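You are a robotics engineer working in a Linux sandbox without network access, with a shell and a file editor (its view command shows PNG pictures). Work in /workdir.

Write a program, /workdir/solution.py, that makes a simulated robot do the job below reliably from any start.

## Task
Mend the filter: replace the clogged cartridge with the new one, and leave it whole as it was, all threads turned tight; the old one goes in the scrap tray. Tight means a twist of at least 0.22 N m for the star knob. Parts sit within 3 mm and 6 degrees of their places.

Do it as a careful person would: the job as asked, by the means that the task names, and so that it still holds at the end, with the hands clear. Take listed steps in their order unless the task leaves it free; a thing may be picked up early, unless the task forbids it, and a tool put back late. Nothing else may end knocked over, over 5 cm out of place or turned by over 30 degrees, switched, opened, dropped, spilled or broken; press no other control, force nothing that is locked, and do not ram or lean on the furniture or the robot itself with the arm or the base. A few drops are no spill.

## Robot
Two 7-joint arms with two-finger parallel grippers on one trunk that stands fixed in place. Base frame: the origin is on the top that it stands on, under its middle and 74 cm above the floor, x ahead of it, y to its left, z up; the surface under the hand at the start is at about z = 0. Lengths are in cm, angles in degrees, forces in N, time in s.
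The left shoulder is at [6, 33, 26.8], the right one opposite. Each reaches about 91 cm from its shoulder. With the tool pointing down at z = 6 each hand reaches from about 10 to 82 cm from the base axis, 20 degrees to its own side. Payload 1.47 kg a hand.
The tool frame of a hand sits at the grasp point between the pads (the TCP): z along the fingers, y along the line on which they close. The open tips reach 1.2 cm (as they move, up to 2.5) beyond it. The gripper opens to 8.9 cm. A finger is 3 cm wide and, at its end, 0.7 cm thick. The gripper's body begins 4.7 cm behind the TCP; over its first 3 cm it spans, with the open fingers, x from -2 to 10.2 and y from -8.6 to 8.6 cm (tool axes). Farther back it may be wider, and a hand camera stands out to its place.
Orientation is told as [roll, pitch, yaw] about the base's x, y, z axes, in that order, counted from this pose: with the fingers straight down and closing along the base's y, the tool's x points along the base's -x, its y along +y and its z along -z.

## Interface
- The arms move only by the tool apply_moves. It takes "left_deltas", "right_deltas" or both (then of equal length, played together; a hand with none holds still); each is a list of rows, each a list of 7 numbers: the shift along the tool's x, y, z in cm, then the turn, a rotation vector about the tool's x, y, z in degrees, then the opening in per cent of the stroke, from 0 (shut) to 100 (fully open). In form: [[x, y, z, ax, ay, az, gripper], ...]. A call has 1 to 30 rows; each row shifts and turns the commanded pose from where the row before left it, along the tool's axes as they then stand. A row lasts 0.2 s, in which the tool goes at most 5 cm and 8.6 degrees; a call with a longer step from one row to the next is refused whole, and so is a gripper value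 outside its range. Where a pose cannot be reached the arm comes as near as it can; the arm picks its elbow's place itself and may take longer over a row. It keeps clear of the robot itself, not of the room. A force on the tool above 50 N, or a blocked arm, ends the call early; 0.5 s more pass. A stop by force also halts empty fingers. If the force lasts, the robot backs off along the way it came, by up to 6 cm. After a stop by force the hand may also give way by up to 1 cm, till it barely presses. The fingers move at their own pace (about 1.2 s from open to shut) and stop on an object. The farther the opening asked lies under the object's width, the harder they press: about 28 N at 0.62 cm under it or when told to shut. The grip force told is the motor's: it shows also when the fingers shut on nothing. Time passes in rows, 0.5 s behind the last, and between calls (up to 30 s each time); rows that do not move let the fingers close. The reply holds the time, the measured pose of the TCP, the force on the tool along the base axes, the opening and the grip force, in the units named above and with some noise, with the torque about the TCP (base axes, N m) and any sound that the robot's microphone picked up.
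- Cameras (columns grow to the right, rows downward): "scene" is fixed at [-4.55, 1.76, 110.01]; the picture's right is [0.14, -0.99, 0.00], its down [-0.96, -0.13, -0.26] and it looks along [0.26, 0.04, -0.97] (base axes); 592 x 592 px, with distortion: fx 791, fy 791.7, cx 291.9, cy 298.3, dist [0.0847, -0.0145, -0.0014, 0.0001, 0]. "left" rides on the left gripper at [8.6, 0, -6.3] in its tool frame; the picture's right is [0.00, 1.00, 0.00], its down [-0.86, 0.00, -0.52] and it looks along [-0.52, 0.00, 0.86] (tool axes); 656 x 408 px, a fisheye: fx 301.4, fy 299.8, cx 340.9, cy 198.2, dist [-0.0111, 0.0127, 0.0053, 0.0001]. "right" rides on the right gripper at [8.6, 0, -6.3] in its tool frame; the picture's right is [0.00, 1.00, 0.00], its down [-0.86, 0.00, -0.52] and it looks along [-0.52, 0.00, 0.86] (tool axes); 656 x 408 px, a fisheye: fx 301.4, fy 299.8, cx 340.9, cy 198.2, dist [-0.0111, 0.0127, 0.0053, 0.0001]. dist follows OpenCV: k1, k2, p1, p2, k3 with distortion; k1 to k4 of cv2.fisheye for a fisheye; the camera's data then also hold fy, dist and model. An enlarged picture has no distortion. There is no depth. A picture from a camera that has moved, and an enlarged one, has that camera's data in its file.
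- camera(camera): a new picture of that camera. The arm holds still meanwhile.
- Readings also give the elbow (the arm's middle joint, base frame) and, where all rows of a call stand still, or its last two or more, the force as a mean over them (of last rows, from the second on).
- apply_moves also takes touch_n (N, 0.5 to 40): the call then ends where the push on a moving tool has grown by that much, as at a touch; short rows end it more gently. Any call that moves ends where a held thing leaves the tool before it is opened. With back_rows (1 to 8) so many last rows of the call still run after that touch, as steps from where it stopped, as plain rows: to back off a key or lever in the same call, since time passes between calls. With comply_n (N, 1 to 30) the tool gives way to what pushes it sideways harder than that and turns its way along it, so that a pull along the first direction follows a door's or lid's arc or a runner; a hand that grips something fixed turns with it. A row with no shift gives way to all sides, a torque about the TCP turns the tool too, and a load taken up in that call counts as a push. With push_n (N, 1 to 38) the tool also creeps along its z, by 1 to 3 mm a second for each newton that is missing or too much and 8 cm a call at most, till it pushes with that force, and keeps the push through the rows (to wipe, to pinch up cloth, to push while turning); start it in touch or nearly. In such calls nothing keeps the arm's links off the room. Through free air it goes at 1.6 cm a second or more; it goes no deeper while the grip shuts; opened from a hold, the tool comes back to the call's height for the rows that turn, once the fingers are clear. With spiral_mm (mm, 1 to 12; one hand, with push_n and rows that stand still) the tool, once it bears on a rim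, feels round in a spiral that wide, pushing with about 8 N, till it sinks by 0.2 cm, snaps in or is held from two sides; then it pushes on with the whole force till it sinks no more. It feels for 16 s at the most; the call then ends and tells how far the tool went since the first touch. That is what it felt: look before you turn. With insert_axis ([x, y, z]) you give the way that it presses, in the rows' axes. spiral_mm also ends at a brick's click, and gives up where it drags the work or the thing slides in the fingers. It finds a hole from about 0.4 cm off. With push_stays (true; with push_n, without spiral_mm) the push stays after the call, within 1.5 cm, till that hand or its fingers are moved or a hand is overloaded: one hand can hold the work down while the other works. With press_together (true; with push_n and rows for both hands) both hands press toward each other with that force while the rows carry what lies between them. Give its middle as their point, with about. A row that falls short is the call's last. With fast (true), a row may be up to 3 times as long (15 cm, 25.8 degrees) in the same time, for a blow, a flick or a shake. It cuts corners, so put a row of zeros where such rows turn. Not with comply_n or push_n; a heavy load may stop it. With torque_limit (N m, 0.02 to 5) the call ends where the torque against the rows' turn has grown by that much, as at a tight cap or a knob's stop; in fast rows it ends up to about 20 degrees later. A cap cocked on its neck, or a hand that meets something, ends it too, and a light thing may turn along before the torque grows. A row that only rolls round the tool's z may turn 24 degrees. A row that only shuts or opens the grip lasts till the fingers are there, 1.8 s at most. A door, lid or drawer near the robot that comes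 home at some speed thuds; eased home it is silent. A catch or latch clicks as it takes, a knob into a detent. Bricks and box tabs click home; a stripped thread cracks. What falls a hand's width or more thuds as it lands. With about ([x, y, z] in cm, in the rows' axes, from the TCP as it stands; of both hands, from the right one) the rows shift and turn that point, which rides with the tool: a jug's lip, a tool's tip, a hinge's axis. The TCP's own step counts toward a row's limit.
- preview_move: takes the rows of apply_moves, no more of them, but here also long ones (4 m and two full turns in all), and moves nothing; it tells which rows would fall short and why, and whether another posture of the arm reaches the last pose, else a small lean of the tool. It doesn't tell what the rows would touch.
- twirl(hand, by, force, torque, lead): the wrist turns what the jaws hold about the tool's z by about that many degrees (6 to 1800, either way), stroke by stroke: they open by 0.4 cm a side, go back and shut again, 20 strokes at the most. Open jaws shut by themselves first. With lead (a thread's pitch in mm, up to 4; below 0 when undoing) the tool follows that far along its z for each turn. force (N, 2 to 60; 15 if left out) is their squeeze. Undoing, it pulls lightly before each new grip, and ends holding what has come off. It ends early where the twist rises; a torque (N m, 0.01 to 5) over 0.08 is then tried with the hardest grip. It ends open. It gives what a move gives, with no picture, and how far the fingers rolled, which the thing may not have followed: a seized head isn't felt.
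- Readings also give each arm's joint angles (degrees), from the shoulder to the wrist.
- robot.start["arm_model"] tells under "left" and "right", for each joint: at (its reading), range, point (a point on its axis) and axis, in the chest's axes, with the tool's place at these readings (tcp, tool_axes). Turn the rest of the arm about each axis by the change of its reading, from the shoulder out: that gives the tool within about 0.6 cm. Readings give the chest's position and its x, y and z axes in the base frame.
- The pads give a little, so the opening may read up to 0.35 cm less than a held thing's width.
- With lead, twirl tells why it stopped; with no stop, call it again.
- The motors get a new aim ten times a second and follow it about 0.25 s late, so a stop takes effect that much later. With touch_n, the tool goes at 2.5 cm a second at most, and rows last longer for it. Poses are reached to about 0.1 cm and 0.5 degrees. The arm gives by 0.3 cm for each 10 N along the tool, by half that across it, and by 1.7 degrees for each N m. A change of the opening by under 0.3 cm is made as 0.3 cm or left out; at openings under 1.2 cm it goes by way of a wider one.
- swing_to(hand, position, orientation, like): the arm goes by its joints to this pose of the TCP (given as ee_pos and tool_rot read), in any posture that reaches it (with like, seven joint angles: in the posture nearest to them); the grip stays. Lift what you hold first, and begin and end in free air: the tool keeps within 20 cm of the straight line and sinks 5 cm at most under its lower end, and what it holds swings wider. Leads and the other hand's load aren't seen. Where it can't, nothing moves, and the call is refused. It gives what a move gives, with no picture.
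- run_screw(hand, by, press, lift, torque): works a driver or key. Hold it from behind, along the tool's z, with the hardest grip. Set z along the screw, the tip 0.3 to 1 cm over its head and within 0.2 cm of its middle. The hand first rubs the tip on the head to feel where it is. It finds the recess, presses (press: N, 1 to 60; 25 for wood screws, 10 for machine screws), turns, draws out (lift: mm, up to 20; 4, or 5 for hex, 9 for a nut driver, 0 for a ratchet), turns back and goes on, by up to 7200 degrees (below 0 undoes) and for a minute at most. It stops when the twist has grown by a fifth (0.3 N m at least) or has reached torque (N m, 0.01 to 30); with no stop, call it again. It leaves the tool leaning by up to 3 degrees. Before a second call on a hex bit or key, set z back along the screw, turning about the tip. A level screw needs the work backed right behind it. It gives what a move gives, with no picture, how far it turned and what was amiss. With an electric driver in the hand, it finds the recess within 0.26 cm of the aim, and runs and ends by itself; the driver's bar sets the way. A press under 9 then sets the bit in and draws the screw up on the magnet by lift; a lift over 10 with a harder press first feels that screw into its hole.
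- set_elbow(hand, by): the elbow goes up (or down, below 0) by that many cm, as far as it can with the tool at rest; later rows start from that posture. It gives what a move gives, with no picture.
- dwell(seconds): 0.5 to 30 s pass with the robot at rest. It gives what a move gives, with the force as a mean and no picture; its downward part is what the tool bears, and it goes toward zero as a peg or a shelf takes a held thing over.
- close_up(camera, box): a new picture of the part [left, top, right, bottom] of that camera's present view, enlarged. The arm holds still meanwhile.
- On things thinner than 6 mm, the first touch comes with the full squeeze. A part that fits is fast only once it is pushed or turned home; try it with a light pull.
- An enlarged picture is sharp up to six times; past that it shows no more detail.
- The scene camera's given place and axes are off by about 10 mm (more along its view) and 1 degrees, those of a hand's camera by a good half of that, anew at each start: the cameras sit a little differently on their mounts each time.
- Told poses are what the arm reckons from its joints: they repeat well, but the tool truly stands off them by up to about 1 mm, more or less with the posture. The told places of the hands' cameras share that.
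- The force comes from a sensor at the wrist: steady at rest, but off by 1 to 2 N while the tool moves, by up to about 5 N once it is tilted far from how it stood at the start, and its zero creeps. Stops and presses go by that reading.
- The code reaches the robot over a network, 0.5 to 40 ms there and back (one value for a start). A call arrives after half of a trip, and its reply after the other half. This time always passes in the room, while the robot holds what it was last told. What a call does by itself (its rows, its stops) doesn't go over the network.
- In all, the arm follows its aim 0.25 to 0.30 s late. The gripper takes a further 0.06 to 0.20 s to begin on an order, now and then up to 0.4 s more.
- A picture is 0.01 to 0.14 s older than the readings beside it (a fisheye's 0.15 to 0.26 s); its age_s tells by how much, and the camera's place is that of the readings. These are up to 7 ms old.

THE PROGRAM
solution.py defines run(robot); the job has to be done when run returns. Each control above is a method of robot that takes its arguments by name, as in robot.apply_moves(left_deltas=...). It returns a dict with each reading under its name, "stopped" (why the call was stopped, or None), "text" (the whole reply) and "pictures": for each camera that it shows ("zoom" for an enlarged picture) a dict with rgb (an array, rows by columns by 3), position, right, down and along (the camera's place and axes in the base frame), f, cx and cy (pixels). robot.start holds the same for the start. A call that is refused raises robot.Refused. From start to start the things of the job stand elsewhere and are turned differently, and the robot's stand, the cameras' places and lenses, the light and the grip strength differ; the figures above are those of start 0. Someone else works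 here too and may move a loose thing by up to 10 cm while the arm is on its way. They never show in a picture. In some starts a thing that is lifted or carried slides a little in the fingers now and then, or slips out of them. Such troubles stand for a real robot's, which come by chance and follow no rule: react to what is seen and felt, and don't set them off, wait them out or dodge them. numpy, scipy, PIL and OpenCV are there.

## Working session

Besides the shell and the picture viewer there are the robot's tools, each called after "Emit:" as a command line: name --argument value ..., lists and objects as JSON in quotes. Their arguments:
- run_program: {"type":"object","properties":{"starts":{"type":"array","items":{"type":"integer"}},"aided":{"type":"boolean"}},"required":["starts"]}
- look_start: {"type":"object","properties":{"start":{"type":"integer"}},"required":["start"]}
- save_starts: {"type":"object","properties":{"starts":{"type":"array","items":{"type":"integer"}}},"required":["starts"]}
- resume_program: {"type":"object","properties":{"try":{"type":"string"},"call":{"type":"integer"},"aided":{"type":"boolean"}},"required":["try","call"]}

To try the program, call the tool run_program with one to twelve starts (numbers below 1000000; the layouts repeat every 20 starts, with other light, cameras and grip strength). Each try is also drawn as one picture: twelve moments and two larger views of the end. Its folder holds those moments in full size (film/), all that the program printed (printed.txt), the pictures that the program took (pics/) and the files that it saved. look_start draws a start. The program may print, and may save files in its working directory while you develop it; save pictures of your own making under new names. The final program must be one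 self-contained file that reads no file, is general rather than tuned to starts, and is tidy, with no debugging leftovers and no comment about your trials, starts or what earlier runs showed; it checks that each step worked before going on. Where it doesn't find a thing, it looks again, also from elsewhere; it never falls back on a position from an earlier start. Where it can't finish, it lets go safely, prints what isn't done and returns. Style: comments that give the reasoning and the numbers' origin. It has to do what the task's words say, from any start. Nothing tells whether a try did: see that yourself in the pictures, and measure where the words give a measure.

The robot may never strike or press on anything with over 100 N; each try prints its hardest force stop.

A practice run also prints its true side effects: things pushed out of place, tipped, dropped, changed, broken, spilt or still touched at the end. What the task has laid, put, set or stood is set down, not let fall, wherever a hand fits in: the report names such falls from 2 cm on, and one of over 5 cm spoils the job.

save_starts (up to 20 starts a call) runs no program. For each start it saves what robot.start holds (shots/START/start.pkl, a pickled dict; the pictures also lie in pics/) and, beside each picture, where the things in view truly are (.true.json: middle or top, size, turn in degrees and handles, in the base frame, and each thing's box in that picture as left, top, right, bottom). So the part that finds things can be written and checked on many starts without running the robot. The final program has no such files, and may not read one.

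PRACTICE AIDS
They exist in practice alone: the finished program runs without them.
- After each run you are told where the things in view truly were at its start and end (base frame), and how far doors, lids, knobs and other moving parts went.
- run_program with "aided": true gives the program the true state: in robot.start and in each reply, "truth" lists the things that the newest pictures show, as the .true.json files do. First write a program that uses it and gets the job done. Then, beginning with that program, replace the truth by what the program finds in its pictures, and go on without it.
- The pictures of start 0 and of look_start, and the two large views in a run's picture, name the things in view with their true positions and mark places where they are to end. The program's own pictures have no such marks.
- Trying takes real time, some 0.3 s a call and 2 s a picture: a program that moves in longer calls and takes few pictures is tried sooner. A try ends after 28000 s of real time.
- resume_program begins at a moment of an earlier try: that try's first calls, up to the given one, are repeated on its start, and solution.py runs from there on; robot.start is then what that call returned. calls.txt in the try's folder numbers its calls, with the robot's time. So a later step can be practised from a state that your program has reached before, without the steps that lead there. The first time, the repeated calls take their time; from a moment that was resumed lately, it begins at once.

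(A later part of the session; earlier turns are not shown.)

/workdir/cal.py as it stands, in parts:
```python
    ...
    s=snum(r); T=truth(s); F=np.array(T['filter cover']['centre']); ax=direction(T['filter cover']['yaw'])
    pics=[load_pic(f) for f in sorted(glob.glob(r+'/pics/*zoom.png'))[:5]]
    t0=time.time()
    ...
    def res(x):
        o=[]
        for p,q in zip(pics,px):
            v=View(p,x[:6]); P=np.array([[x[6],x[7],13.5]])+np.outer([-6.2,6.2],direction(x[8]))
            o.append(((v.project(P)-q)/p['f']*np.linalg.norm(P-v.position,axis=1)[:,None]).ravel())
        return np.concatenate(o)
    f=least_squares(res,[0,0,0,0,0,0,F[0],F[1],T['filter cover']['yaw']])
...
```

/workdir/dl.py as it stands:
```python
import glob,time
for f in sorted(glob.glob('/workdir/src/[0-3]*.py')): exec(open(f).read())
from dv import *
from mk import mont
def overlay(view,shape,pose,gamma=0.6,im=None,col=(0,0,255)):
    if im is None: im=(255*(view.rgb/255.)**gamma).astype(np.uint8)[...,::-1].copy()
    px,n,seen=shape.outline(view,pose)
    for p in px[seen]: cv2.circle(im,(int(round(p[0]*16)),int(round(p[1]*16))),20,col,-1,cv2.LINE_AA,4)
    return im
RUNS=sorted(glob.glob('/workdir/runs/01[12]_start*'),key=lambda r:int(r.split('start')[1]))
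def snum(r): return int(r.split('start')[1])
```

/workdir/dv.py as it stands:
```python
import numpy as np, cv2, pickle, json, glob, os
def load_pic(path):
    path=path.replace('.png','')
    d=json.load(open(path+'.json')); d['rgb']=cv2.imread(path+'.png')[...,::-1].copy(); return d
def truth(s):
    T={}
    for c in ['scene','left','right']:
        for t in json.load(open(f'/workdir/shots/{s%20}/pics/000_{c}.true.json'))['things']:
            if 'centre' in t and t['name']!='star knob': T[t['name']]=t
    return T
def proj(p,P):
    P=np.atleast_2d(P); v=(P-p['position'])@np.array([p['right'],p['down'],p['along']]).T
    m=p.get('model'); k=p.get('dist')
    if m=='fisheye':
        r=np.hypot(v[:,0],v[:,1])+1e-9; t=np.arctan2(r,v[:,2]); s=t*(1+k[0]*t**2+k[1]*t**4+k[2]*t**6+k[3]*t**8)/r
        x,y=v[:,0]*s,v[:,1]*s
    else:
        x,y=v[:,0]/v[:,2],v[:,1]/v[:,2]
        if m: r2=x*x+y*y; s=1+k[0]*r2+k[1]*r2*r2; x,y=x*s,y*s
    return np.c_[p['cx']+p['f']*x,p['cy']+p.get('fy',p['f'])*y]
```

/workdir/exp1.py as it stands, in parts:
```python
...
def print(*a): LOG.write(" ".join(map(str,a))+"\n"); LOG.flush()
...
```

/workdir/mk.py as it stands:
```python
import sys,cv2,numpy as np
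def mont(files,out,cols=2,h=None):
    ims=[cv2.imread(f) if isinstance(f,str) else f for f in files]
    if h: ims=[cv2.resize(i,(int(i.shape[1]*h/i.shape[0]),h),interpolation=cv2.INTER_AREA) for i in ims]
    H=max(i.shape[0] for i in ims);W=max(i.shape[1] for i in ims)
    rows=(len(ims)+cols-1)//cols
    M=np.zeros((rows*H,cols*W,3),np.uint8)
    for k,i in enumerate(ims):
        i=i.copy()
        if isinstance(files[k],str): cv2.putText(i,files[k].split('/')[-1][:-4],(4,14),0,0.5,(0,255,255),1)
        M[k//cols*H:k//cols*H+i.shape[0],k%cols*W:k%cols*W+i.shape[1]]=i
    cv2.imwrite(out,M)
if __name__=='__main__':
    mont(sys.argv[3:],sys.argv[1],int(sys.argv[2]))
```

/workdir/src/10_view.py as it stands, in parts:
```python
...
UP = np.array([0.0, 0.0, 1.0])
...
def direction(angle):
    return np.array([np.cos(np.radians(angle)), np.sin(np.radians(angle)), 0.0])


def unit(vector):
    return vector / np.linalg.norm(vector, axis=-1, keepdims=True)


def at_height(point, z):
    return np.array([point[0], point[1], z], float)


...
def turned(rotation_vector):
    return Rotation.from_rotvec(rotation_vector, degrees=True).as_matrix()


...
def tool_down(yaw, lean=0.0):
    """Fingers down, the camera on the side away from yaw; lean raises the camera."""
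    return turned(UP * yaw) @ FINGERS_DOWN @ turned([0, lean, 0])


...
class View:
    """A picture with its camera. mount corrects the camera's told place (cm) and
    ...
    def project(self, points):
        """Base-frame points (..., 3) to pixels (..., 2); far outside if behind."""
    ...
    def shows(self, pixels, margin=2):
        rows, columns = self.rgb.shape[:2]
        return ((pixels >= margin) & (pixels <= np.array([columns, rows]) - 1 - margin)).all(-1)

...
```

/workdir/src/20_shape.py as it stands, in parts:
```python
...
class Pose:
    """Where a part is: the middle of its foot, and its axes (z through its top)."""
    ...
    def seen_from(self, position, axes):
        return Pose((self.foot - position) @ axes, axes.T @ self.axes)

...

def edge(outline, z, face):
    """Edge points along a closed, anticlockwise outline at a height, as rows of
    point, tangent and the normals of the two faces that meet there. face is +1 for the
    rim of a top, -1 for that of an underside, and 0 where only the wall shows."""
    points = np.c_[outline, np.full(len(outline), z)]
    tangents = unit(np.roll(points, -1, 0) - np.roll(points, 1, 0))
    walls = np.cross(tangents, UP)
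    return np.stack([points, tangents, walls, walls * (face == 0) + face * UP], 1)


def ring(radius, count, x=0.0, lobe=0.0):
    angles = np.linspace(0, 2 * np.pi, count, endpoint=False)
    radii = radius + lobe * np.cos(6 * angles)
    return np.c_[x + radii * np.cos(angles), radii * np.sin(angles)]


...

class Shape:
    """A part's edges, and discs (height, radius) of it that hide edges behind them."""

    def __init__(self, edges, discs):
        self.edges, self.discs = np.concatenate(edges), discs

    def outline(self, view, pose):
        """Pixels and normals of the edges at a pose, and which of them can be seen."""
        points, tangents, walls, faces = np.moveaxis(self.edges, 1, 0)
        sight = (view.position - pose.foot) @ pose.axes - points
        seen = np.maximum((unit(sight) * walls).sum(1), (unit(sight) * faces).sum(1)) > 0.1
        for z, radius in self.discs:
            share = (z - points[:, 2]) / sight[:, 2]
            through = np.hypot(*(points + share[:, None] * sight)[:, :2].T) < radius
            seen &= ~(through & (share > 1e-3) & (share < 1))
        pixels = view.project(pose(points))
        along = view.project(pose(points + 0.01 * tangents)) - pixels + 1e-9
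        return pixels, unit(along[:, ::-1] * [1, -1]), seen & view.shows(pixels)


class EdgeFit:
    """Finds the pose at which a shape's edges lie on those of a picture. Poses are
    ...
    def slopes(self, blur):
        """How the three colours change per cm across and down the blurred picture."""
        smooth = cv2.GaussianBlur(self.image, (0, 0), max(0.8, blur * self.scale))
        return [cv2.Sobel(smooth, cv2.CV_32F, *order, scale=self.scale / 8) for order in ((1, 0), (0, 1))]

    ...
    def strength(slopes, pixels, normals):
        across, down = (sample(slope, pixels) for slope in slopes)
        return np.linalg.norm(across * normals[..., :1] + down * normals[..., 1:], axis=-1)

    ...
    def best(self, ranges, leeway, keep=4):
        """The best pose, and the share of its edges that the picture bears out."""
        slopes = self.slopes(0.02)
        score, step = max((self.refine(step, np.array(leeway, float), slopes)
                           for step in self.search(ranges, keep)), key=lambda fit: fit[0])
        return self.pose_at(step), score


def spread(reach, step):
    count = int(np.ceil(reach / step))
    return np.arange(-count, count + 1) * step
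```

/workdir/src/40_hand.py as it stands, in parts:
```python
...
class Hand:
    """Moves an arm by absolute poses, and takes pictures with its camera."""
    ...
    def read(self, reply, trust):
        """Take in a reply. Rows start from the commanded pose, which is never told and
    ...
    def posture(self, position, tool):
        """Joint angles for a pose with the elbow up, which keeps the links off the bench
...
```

View /workdir/v/a.png

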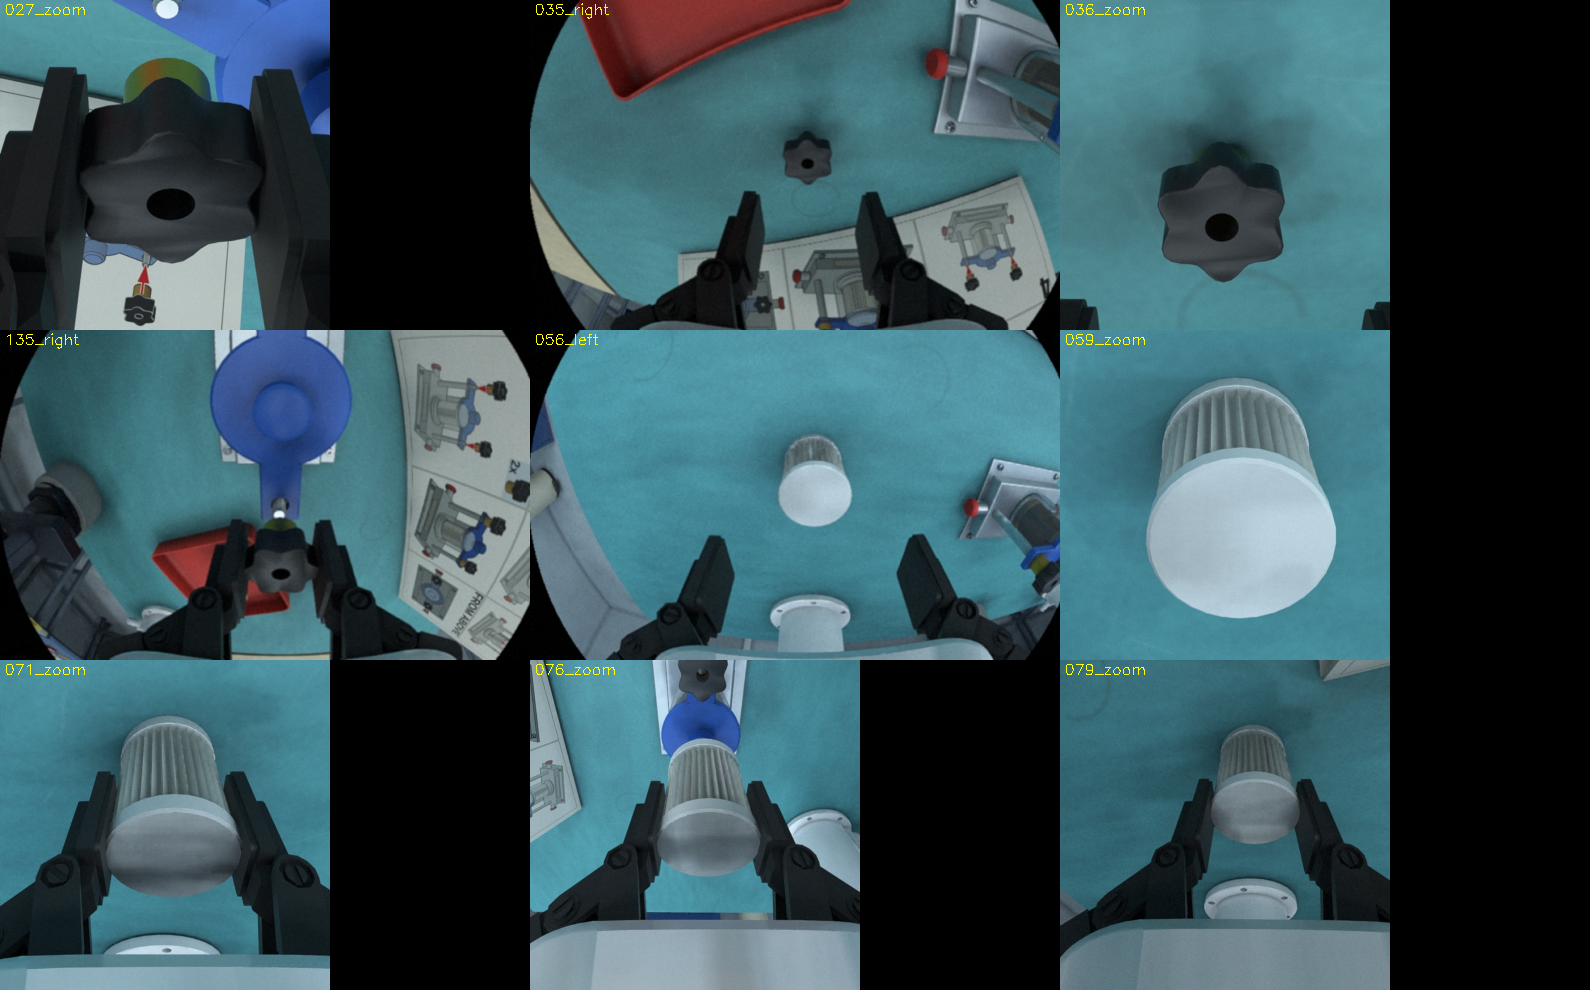

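```bash
cd /workdir; python - <<'E'
import re
s=open('cal.py').read()
s=s.replace("return np.concatenate(o)","return np.r_[np.concatenate(o),(x[8]-T['filter cover']['yaw'])*0.1]")
open('cal.py','w').write(s)
E
python cal.py; python -c "
from dl import *
print(sorted(set((k,t['centre'][2]) for s in range(20) for k,t in truth(s).items())))
for s in range(20):
    T=truth(s); print(s,[(k[:5],np.round(t['centre'][:2]).astype(int).tolist(),round(t['yaw'])) for k,t in T.items() if k in('filter cover','leaflet','scrap tray','cartridge')])
"; ls runs/012_start0/pics/*.png | xargs -n1 basename| tr '\n' ' '
```

```text
0 [-0.02 -0.53 -0.97  0.03 -0.12 -0.1 ] F [0.058 0.006] -0.0 rms 0.014 0.028 sc [0.82 0.87] 1.4
1 [-0.02  0.51  0.29  0.47  0.42  0.12] F [0.05  0.004] 0.0 rms 0.01 0.023 sc [0.83 0.88] 1.3
2 [-0.35  0.01 -1.62 -0.35 -0.43  0.77] F [-0.196  0.072] 0.0 rms 0.015 0.031 sc [0.85 0.89] 1.4
3 [-0.41  0.09 -0.87  0.05  0.94 -0.08] F [0.072 0.049] 0.01 rms 0.012 0.026 sc [0.84 0.88] 1.4
4 [-0.57  0.24  0.12  0.12  0.16  0.47] F [0.031 0.048] 0.0 rms 0.007 0.013 sc [0.82 0.88] 1.4
5 [0.42 0.07 0.54 0.37 0.89 0.02] F [0.048 0.024] 0.0 rms 0.009 0.017 sc [0.83 0.87] 1.5
6 [ 0.22  0.16 -0.04  0.19 -0.26 -0.02] F [-0.089 -0.08 ] 0.0 rms 0.011 0.022 sc [0.84 0.88] 1.4
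7 [-0.21  0.2   1.25  0.84 -0.35  0.23] F [0.016 0.106] 0.0 rms 0.01 0.02 sc [0.82 0.87] 1.4
9 [-0.53  0.14 -0.89 -0.11  0.18  0.11] F [0.042 0.015] -0.01 rms 0.012 0.024 sc [0.83 0.88] 1.4
10 [-0.47  0.36 -1.16 -0.32 -0.28  0.46] F [ 0.014 -0.014] -0.0 rms 0.008 0.014 sc [0.84 0.88] 1.4
11 [-0.91  0.23 -1.1   0.31 -0.44  0.16] F [ 0.057 -0.18 ] -0.0 rms 0.008 0.017 sc [0.86 0.89] 1.4
13 [-0.    0.38  1.15  0.16 -0.35  0.22] F [-0.027  0.038] -0.0 rms 0.007 0.017 sc [0.81 0.88] 1.5
14 [ 0.39 -0.95 -0.39  0.22 -0.13 -0.44] F [0.126 0.04 ] -0.0 rms 0.007 0.013 sc [0.84 0.88] 1.4
15 [-0.26  0.03  0.8  -0.57 -0.46 -0.33] F [-0.083  0.052] -0.02 rms 0.021 0.042 sc [0.82 0.87] 1.4
17 [-0.41 -0.02 -0.91  0.77  0.67  0.2 ] F [0.019 0.028] -0.0 rms 0.008 0.017 sc [0.84 0.88] 1.4
18 [ 0.   -0.31  0.27  0.83  0.26  0.29] F [ 0.007 -0.097] 0.0 rms 0.007 0.013 sc [0.83 0.87] 1.4
[('cartridge', 3.2), ('clogged cartridge', 6.2), ('filter cover', 7.7), ('leaflet', 13.3), ('scrap tray', 1.5)]
0 [('cartr', [34, 33], 28), ('filte', [29, 12], -90), ('leafl', [54, 1], -73), ('scrap', [22, -14], -72)]
1 [('cartr', [23, -17], 68), ('filte', [53, -6], 0), ('leafl', [59, 23], 18)]
2 [('cartr', [23, 12], -44), ('filte', [29, -3], -90), ('leafl', [59, -13], -98), ('scrap', [34, -29], -92)]
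3 [('cartr', [36, 17], 149), ('filte', [24, 7], -90), ('leafl', [57, 11], -84), ('scrap', [20, -18], -101)]
4 [('cartr', [37, 28], -174), ('filte', [29, 12], -90), ('scrap', [21, -15], -84), ('leafl', [58, 17], -107)]
5 [('cartr', [17, 11], 130), ('filte', [29, 2], -90), ('leafl', [54, 2], -105), ('scrap', [22, -26], -67)]
6 [('cartr', [23, 28], -108), ('filte', [29, 12], -90), ('leafl', [56, 1], -98)]
7 [('cartr', [24, 45], -17), ('filte', [29, 12], -90), ('scrap', [30, -8], -87), ('leafl', [62, 21], -85)]
8 [('cartr', [30, 33], -90), ('filte', [24, 7], -90), ('leafl', [59, -3], -91), ('scrap', [25, -21], -121)]
9 [('cartr', [32, 35], -7), ('filte', [29, 7], -90), ('leafl', [58, 4], -95), ('scrap', [24, -20], -121)]
10 [('cartr', [36, 15], 106), ('filte', [29, 2], -90), ('scrap', [32, -26], -110), ('leafl', [59, -1], -97)]
11 [('cartr', [19, 22], 49), ('filte', [29, 7], -90), ('leafl', [50, 20], -99), ('scrap', [29, -18], -96)]
12 [('cartr', [25, 25], -70), ('filte', [29, 2], -90), ('leafl', [57, 1], -75), ('scrap', [28, -21], -63)]
13 [('cartr', [33, 27], 146), ('filte', [29, 12], -90), ('leafl', [54, 4], -94)]
14 [('cartr', [22, 26], 36), ('filte', [29, 2], -90), ('leafl', [50, -1], -86), ('scrap', [27, -24], -85)]
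15 [('cartr', [18, 16], 103), ('filte', [29, 7], -90), ('leafl', [58, -3], -98), ('scrap', [25, -13], -91)]
16 [('cartr', [33, 22], 134), ('filte', [29, 2], -90), ('leafl', [61, 11], -90)]
17 [('cartr', [30, 29], 19), ('filte', [24, -3], -90), ('leafl', [46, 4], -85), ('scrap', [30, -31], -111)]
18 [('cartr', [17, 23], -67), ('filte', [24, -8], -90), ('leafl', [59, 3], -88), ('scrap', [25, -32], -97)]
19 [('cartr', [22, 25], -44), ('filte', [29, 2], -90), ('leafl', [56, 3], -97), ('scrap', [29, -22], -83)]
000_left.png 000_right.png 000_scene.png 004_scene.png 009_left.png 013_left.png 017_left.png 022_left.png 026_zoom.png 031_zoom.png 037_zoom.png 043_zoom.png 049_zoom.png 055_left.png 058_zoom.png 067_zoom.png 073_zoom.png 075_left.png 080_zoom.png 087_left.png 
```

```bash
cd /workdir; cat > g1.py <<'E'
from dl import *
cal=pickle.load(open('cal.pkl','rb'))
r='/workdir/runs/012_start0'; x=cal[r]
def box(a,b,n,m):
    u=np.linspace(-1,1,n,endpoint=False)+1/n; v=np.linspace(-1,1,m,endpoint=False)+1/m
    return np.r_[np.c_[a+0*v,b*v],np.c_[-a*u,b+0*u],np.c_[-a+0*v,-b*v],np.c_[a*u,-b+0*u]]
b=box(7.4,1.1,60,8)
COVER=Shape([edge(ring(3.7,60),8.1,1),edge(ring(3.7,60),7.5,-1),edge(b,8.1,1),edge(b,7.5,-1),edge(ring(1.25,30),10.5,1),edge(ring(1.25,30),8.1,0),edge(ring(3.4,60),0,0)],[(8.1,3.69)])
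ims=[]
for f in sorted(glob.glob(r+'/pics/*zoom.png'))[:4]:
    v=View(load_pic(f),x[:6]); pose=Pose([x[6],x[7],2.4],turned(UP*x[8]))
    ims.append(overlay(v,COVER,pose))
mont(ims,'v/a.png',2)
E
python g1.py
```

```text
(no output)
```

View /workdir/v/a.png

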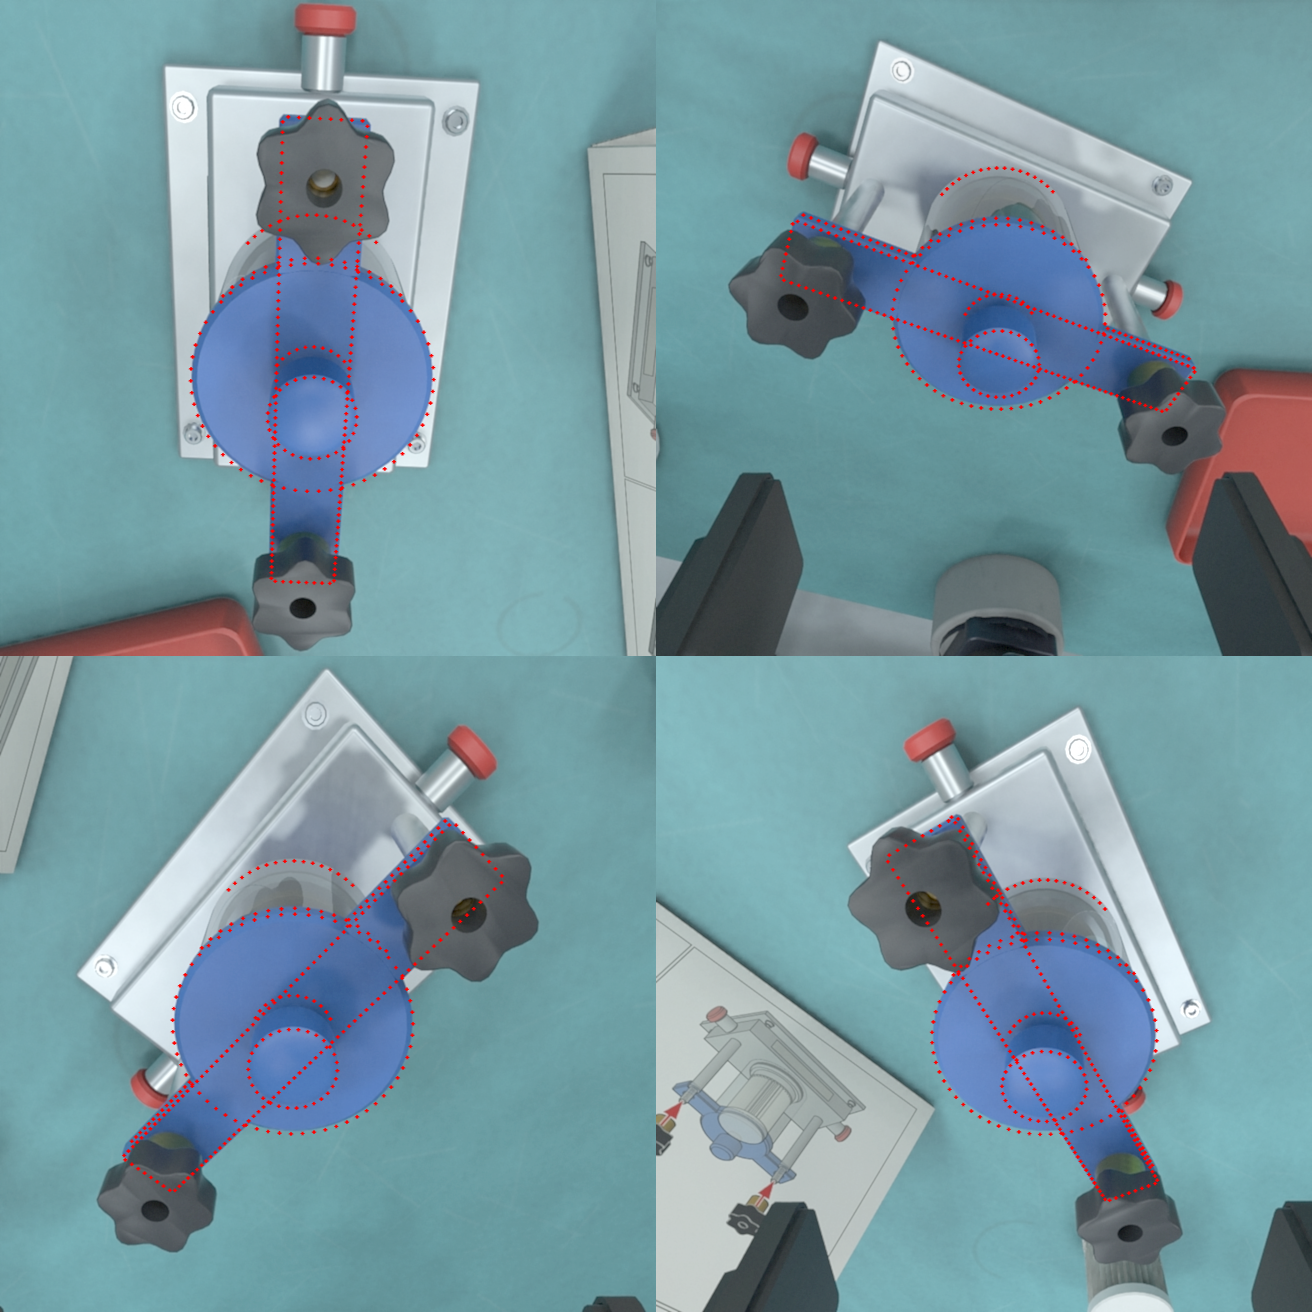

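```bash
cd /workdir; python - <<'E'
s=open('src/20_shape.py').read()
a=s.index('def edge(outline'); b=s.index('class Shape')
s=s[:a]+'''def edge(outline, z, *seen_from):
    """Edge points along a closed, anticlockwise outline at a height, as rows of point,
    tangent and the one or two sides from which the edge shows."""
    points = np.c_[outline, np.full(len(outline), z)]
    tangents = unit(np.roll(points, -1, 0) - np.roll(points, 1, 0))
    outward, upward = np.cross(tangents, UP), np.broadcast_to(UP, points.shape)
    sides = {"outside": outward, "inside": -outward, "above": upward, "below": -upward}
    return np.stack([points, tangents, sides[seen_from[0]], sides[seen_from[-1]]], 1)


def ring(radius, count, x=0.0, lobe=0.0):
    """A circle, or with lobe a star of six lobes."""
    angles = np.linspace(0, 2 * np.pi, count, endpoint=False)
    radii = radius + lobe * np.cos(6 * angles)
    return np.c_[x + radii * np.cos(angles), radii * np.sin(angles)]


def oblong(half_length, half_width):
    along, across = np.linspace(-half_length, half_length, 50), np.linspace(-half_width, half_width, 10)
    half = np.r_[np.c_[along, np.full(50, -half_width)], np.c_[np.full(8, half_length), across[1:-1]]]
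    return np.r_[half, -half]


'''+s[b:]
s=s.replace("points, tangents, walls, faces = np.moveaxis","points, tangents, side, other_side = np.moveaxis")
s=s.replace("seen = np.maximum((unit(sight) * walls).sum(1), (unit(sight) * faces).sum(1)) > 0.1","seen = np.maximum((sight * side).sum(1), (sight * other_side).sum(1)) > 0")
open('src/20_shape.py','w').write(s)
E
cat > g2.py <<'E'
from dl import *
cal=pickle.load(open('cal.pkl','rb'))
def geofit(make,p0,cases,pose_free=0):
    p=np.array(p0,float); E=[EdgeFit(v,make(p),pose,UP*0) for v,pose in cases]; S=[e.slopes(0.02) for e in E]
    for band in(0.2,0.12,0.08,0.06,0.06):
        sh=make(p); D=[]
        for (v,pose),e,sl in zip(cases,E,S):
            px,n,seen=sh.outline(v,pose); px=px[seen]; n=n[seen]
            off=np.linspace(-band,band,41); L=px[:,None]+e.scale*off[:,None]*n[:,None]
            st=e.strength(sl,L,n[:,None]); k=(st*np.exp(-(off/band)**2)).argmax(1); r=np.arange(len(k))
            D.append((seen,L[r,k],n,np.tanh(st[r,k]/2.5),e.scale))
        def res(p,w=True):
            P=make(p).edges[:,0]
            return np.concatenate([((v.project(pose(P[s]))-f)*n).sum(1)/sc*(wt if w else 1) for (v,pose),(s,f,n,wt,sc) in zip(cases,D)]+[0.01*(p-p0)])
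        p=least_squares(res,p,loss='soft_l1',f_scale=0.02).x
    print(p.round(3),'med res',np.median(abs(res(p,False))).round(3)); return p
def cover(p):
    r,zt,zb,L,W,et,eb=p
    d=[edge(ring(r,60),zt,'inside'),edge(ring(r,60),zb,'outside')]; d=[e[abs(e[:,0,1])>1.5] for e in d]
    b=[edge(oblong(L,W),et,'inside'),edge(oblong(L,W),eb,'outside')]; b=[e[abs(oblong(7.4,1.2)[:,0])>3.8] for e in b]
    return Shape(d+b,[(8.0,3.6)])
def cart(p):
    r,z1,z2,z3,z4,r2=p
    return Shape([edge(ring(r,60),z1,'inside'),edge(ring(r2,60),6.4,'outside'),edge(ring(r,60),z2,'outside'),edge(ring(r,60),z3,'outside'),edge(ring(r,60),z4,'outside')],[(5.9,2.4)])
if __name__=='__main__':
    cases=[]
    for r in RUNS[::2]:
        x=cal[r]
        for f in sorted(glob.glob(r+'/pics/*zoom.png'))[:5]: cases.append((View(load_pic(f),x[:6]),Pose([x[6],x[7],2.4],turned(UP*x[8]))))
    p=geofit(cover,[3.7,7.95,7.5,7.4,1.2,7.95,7.5],cases)
    cases=[]
    for r in RUNS:
        x=cal[r]; F=sorted(glob.glob(r+'/pics/*zoom.png'))
        if len(F)<8: continue
        for f in F[5:7]:
            v=View(load_pic(f),x[:6]); g=Pose(at_height(truth(snum(r))['cartridge']['centre'],0))
            pose,sc=EdgeFit(v,cart([2.5,6.3,5.8,0.6,0.05,2.42]),g,UP*0).best({0:spread(.3,.15),1:spread(.3,.15)},[3,3,0,0,0,0,0],1)
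            print(snum(r),(pose.foot-g.foot).round(2),round(sc,2)); cases.append((v,pose))
    p=geofit(cart,[2.5,6.3,5.8,0.6,0.05,2.42],cases)
    mont([overlay(v,cart(p),pose,1) for v,pose in cases[:2]],'v/a.png',2)
E
python g2.py
```

```text
Traceback (most recent call last):
  File "/workdir/g2.py", line 30, in <module>
    p=geofit(cover,[3.7,7.95,7.5,7.4,1.2,7.95,7.5],cases)
  File "/workdir/g2.py", line 15, in geofit
    p=least_squares(res,p,loss='soft_l1',f_scale=0.02).x
      ~~~~~~~~~~~~~^^^^^^^^^^^^^^^^^^^^^^^^^^^^^^^^^^^
  File "/workdir/g2.py", line 14, in res
    return np.concatenate([((v.project(pose(P[s]))-f)*n).sum(1)/sc*(wt if w else 1) for (v,pose),(s,f,n,wt,sc) in zip(cases,D)]+[0.01*(p-p0)])
                                            ~^^^
IndexError: boolean index did not match indexed array along axis 0; size of axis is 212 but size of corresponding boolean axis is 220
```

View /workdir/v/a.png

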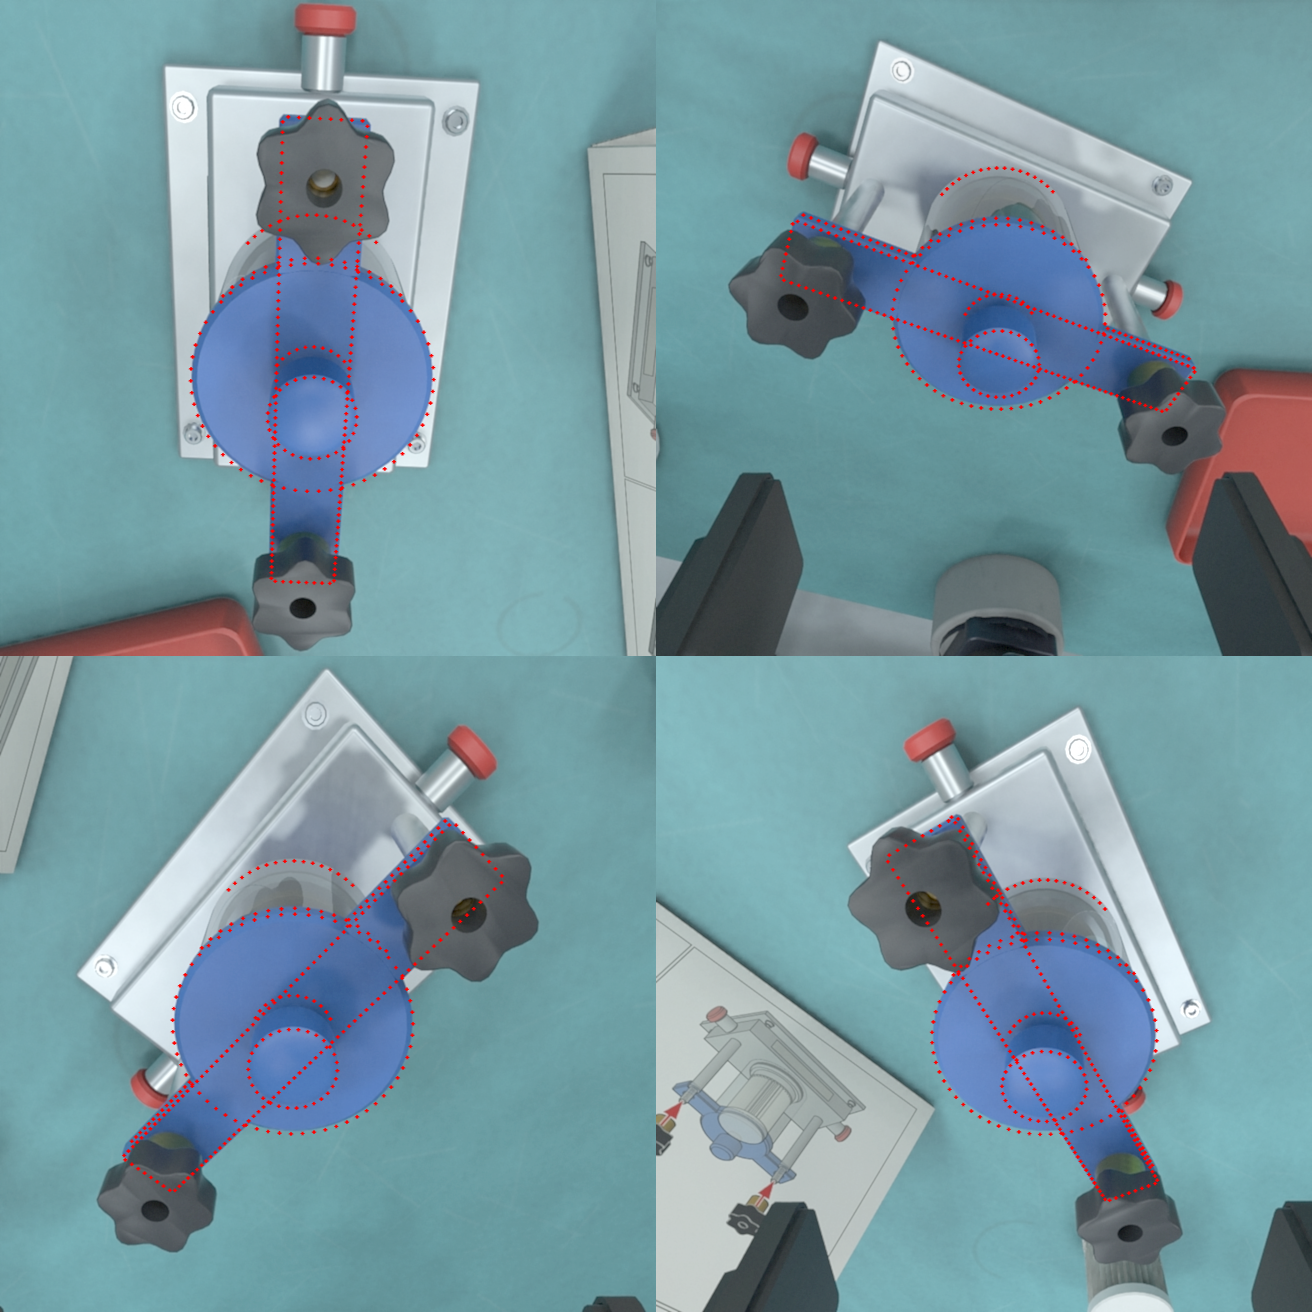

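```bash
cd /workdir; sed -i 's/d=\[e\[abs(e\[:,0,1\])>1.5\] for e in d\]/d=[e[abs(ring(3.7,60)[:,1])>1.5] for e in d]/' g2.py; python g2.py && python -c "
import cv2;i=cv2.imread('v/a.png');cv2.imwrite('v/a.png',cv2.resize(i,None,fx=0.75,fy=0.75,interpolation=cv2.INTER_AREA))"
```

```text
[3.68  7.96  7.279 7.375 1.192 8.015 7.441] med res 0.006
0 [ 0.02 -0.02  0.  ] 0.69
0 [-0.02 -0.    0.  ] 0.57
1 [ 0.09 -0.04  0.  ] 0.73
1 [-0.03  0.05  0.  ] 0.48
2 [-0.23 -0.04  0.  ] 0.72
2 [-0.18 -0.06  0.  ] 0.5
3 [0.05 0.14 0.  ] 0.68
3 [-0.03  0.07  0.  ] 0.55
4 [0.01 0.09 0.  ] 0.73
4 [0.02 0.02 0.  ] 0.57
5 [ 0.08 -0.05  0.  ] 0.76
5 [-0.   -0.04  0.  ] 0.41
7 [-0.05  0.04  0.  ] 0.71
7 [-0.1   0.07  0.  ] 0.56
9 [ 0.01 -0.01  0.  ] 0.7
9 [-0.03  0.03  0.  ] 0.6
10 [-0.05  0.01  0.  ] 0.69
10 [-0.05  0.02  0.  ] 0.62
13 [-0.07  0.06  0.  ] 0.71
13 [-0.06  0.06  0.  ] 0.55
15 [-0.07  0.01  0.  ] 0.77
15 [-0.11 -0.05  0.  ] 0.5
17 [-0.01  0.02  0.  ] 0.71
17 [0.   0.06 0.  ] 0.6
[ 2.491  6.331  5.655  0.683 -0.041  2.541] med res 0.009
```

View /workdir/v/a.png

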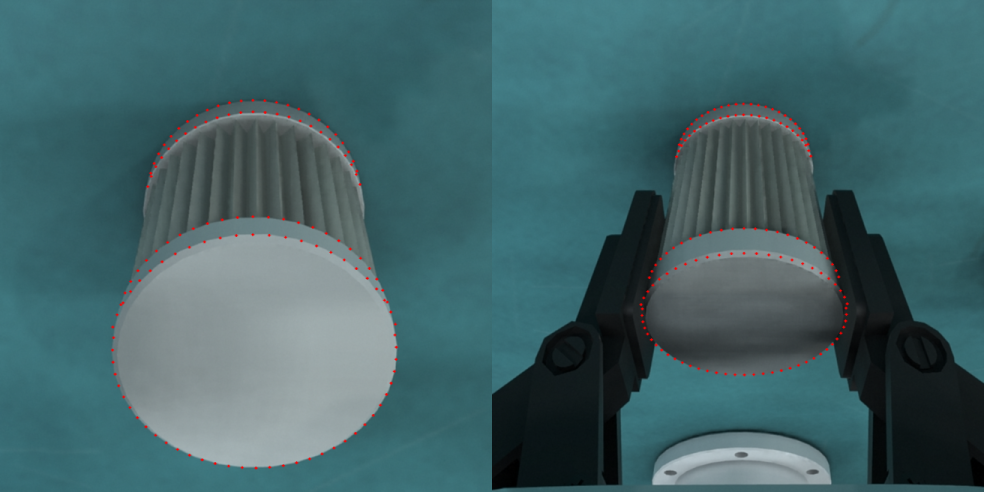

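```bash
cd /workdir; grep -h -i "twirl" runs/00[4-9]_start0/calls.txt | cut -c1-160 | sort -u | head -20; for r in 005 006 009; do echo == $r; grep -i -h "rolled\|stopped\|thread" runs/${r}_start0/printed.txt runs/${r}_start0/log.txt 2>/dev/null | cut -c1-330 | head -14; done; cat > reach.py <<'E'
from dl import *
exec(open('src/40_hand.py').read())
class R: pass
r=R(); r.start=pickle.load(open('shots/0/start.pkl','rb'))
h=Hand(r,'left'); print(h.model['range'], h.model['axis'].round(2))
for lean in(-30,-15,0,15,30):
  for z in(3,6,14,23,27,34,40):
    ok=[rr for rr in range(8,90,1) if h.posture(at_height(h.shoulder+rr*direction(-20),z),tool_down(160,lean)) is not None]
    print(lean,z,ok[0],ok[-1],end=' | ')
  print()
E
time python reach.py
```

```text
10 46.3 s twirl
117 562.5 s twirl
119 627.9 s twirl
12 85.5 s twirl
121 694.2 s twirl
123 719.1 s twirl
14 124.6 s twirl
15 194.7 s twirl
16 227.3 s twirl
40 322.1 s twirl
41 386.1 s twirl
42 433.4 s twirl
== 005
twirl t=227.3 ee_pos=[29.03, 5.85, 15.05] tool_rot=[-0.7, 0.6, 31.7] force=[0.6, -0.2, -0.6] ft_torque=[0.02, 0.08, 0.0] finger_gap=3.36 grasp_force=27.2 joint angles=[24.9, 3.4, 34.9, 127.0, -2.9, 51.2, -150.0] stopped=it has come off its thread and is still held ['fingers rolled: -360.0', 'strokes: 3', 'stopped: it has come of
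['chest axes: [[1.0, 0.0, 0.0], [0.0, 1.0, 0.0], [0.0, 0.0, 1.0]]', 'fingers rolled: -360.0', 'strokes: 3', 'stopped: it has come off its thread and is still held']
== 006
up t=228.4 ee_pos=[29.05, 5.89, 18.02] tool_rot=[-0.7, 0.7, 31.7] force=[0.7, 0.1, -0.8] ft_torque=[-0.02, 0.1, 0.0] finger_gap=3.36 grasp_force=27.9 joint angles=[24.7, 0.5, 34.9, 124.4, -0.7, 56.1, -151.7] stopped=None []
turn t=229.8 ee_pos=[28.97, -3.0, 20.04] tool_rot=[0.1, 0.0, 0.1] force=[0.8, 0.2, -1.1] ft_torque=[-0.04, 0.11, 0.0] finger_gap=3.36 grasp_force=27.4 joint angles=[21.2, -18.3, 29.4, 137.9, 10.5, 58.5, -136.2] stopped=None []
over t=231.2 ee_pos=[36.04, -5.93, 7.98] tool_rot=[0.1, 0.0, 0.2] force=[0.7, 0.0, -0.8] ft_torque=[-0.02, 0.1, 0.0] finger_gap=3.36 grasp_force=27.6 joint angles=[15.4, 2.6, 26.5, 141.7, -1.9, 35.9, -136.8] stopped=None []
down t=233.9 ee_pos=[35.95, -6.1, 3.27] tool_rot=[0.1, 0.0, 0.2] force=[0.3, 0.0, 0.8] ft_torque=[0.01, 0.11, 0.0] finger_gap=3.36 grasp_force=27.9 joint angles=[16.3, 10.6, 24.5, 143.0, -9.3, 27.6, -131.5] stopped=stopped in row 11 (right hand): the force on the tool changed by as much as was asked; the commanded pose now lies 
open t=235.1 ee_pos=[36.07, -6.08, 3.26] tool_rot=[0.1, 0.0, 0.2] force=[0.6, -0.1, -0.3] mean force=[0.53, -0.1, -0.12] ft_torque=[0.01, 0.08, 0.01] finger_gap=4.83 grasp_force=0.1 joint angles=[16.3, 10.8, 24.5, 142.8, -9.4, 27.7, -131.5] stopped=None []
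up t=236.1 ee_pos=[35.96, -5.98, 10.06] tool_rot=[0.2, -0.1, 0.2] force=[0.4, 0.1, 0.1] ft_torque=[-0.03, 0.06, -0.01] finger_gap=4.83 grasp_force=0.0 joint angles=[14.6, -0.9, 27.4, 141.2, 0.7, 39.4, -138.8] stopped=None []
up t=237.4 ee_pos=[36.04, -5.93, 24.97] tool_rot=[0.2, -0.1, 0.2] force=[0.4, 0.3, 0.2] ft_torque=[-0.04, 0.06, -0.01] finger_gap=4.83 grasp_force=0.0 joint angles=[15.6, -14.8, 24.2, 127.4, 6.6, 66.1, -143.8] stopped=None []
L t=239.8 ee_pos=[29.03, 35.99, 27.97] tool_rot=[0.0, 0.0, -90.3] force=[-0.1, 0.4, -0.1] ft_torque=[-0.06, -0.01, 0.0] finger_gap=8.88 grasp_force=0.1 joint angles=[-8.7, -50.7, 0.9, 148.2, 0.7, 82.5, 81.5] stopped=None []
L t=241.1 ee_pos=[28.92, 33.0, 16.03] tool_rot=[-0.3, -30.1, -89.7] force=[0.2, 0.8, -0.4] ft_torque=[-0.13, 0.04, -0.01] finger_gap=8.88 grasp_force=0.1 joint angles=[-5.5, -39.6, -19.9, 163.5, 17.0, 66.2, 61.9] stopped=None []
L t=242.5 ee_pos=[28.97, 35.97, 28.04] tool_rot=[0.4, 0.2, -89.8] force=[-0.1, 0.5, 0.1] ft_torque=[-0.07, -0.03, 0.0] finger_gap=8.88 grasp_force=0.0 joint angles=[-9.0, -51.3, 1.2, 148.4, 0.8, 82.4, 81.8] stopped=None []
L t=244.3 ee_pos=[24.94, 60.01, 35.04] tool_rot=[0.2, 0.0, -89.9] force=[-0.1, 0.2, -0.2] ft_torque=[-0.03, 0.0, 0.0] finger_gap=8.88 grasp_force=0.1 joint angles=[-53.6, -28.7, -1.0, 123.8, -0.4, 84.7, 35.6] stopped=None []
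k2 t=248.0 ee_pos=[28.97, 18.22, 22.0] tool_rot=[-0.1, 0.0, -120.0] force=[0.9, -0.1, 0.1] ft_torque=[0.0, 0.14, 0.0] finger_gap=4.83 grasp_force=0.1 joint angles=[63.2, 17.9, 3.1, 95.5, -0.9, 66.7, 6.4] stopped=None []
k2 t=250.2 ee_pos=[29.0, 18.16, 13.73] tool_rot=[-0.1, 0.0, -119.9] force=[0.5, 0.3, -0.3] mean force=[0.45, 0.22, -0.51] ft_torque=[-0.06, 0.06, 0.0] finger_gap=4.83 grasp_force=0.1 joint angles=[62.6, 22.5, 3.5, 102.9, -1.5, 54.7, 6.7] stopped=None []
grip t=251.7 ee_pos=[28.95, 18.19, 13.78] tool_rot=[-0.2, 0.0, -119.8] force=[-2.3, -0.7, 0.7] mean force=[-0.83, -0.1, 0.12] ft_torque=[-0.02, 0.03, -0.01] finger_gap=3.36 grasp_force=27.6 joint angles=[62.6, 22.5, 3.6, 102.8, -1.4, 54.7, 6.6] stopped=None []
== 009
twirl t=562.5 p=[28.94, 5.78, 14.35] r=[0.2, -0.1, 90.1] F=[0.84, -0.55, -0.05] M=[0.09, 0.11, 0.01] gap=5.04 g=0.1 q7=149.8 fingers rolled: 360.0 | strokes: 3
twirl t=627.9 p=[28.96, 5.8, 13.99] r=[0.7, 0.2, 89.6] F=[0.57, -0.25, 0.01] M=[0.04, 0.09, 0.01] gap=5.04 g=0.1 q7=150.5 fingers rolled: 900.0 | strokes: 6
twirl t=694.2 p=[28.95, 5.82, 13.68] r=[0.1, 0.0, 89.6] F=[0.49, -0.48, -0.35] M=[0.08, 0.06, 0.01] gap=5.04 g=0.1 q7=151.2 fingers rolled: 900.0 | strokes: 6
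twirl t=719.1 p=[28.91, 5.77, 13.61] r=[0.0, -0.1, 165.5] F=[0.75, -0.33, -0.07] M=[0.02, 0.11, 0.02] gap=4.96 g=0.0 q7=75.5 fingers rolled: 84.0 | strokes: 3 | stopped: the twist at the wrist rose to the torque asked for
fingers rolled: 84.0
stopped: the twist at the wrist rose to the torque asked for
[[-175.  175.]
 [-116.  118.]
 [-175.  175.]
 [  -3.  181.]
 [-175.  175.]
 [ -95.  178.]
 [-175.  175.]] [[ 0.    0.   -1.  ]
 [-1.    0.02  0.  ]
 [ 0.01  0.24 -0.97]
 [-0.93  0.36  0.08]
 [-0.36 -0.93 -0.04]
 [-0.93  0.36 -0.  ]
 [-0.   -0.    1.  ]]
-30 3 8 59 | -30 6 8 59 | -30 14 8 58 | -30 23 8 55 | -30 27 8 54 | -30 34 8 50 | -30 40 8 46 | 
-15 3 12 65 | -15 6 10 65 | -15 14 8 64 | -15 23 8 62 | -15 27 8 60 | -15 34 8 56 | -15 40 8 52 | 
0 3 19 72 | 0 6 18 72 | 0 14 11 71 | 0 23 8 69 | 0 27 8 67 | 0 34 8 64 | 0 40 8 60 | 
15 3 13 78 | 15 6 25 78 | 15 14 20 78 | 15 23 9 76 | 15 27 8 74 | 15 34 8 71 | 15 40 8 68 | 
30 3 25 83 | 30 6 19 83 | 30 14 29 83 | 30 23 8 82 | 30 27 8 81 | 30 34 8 79 | 30 40 8 76 | 
real	0m56.666s
user	0m56.040s
sys	0m0.090s
```

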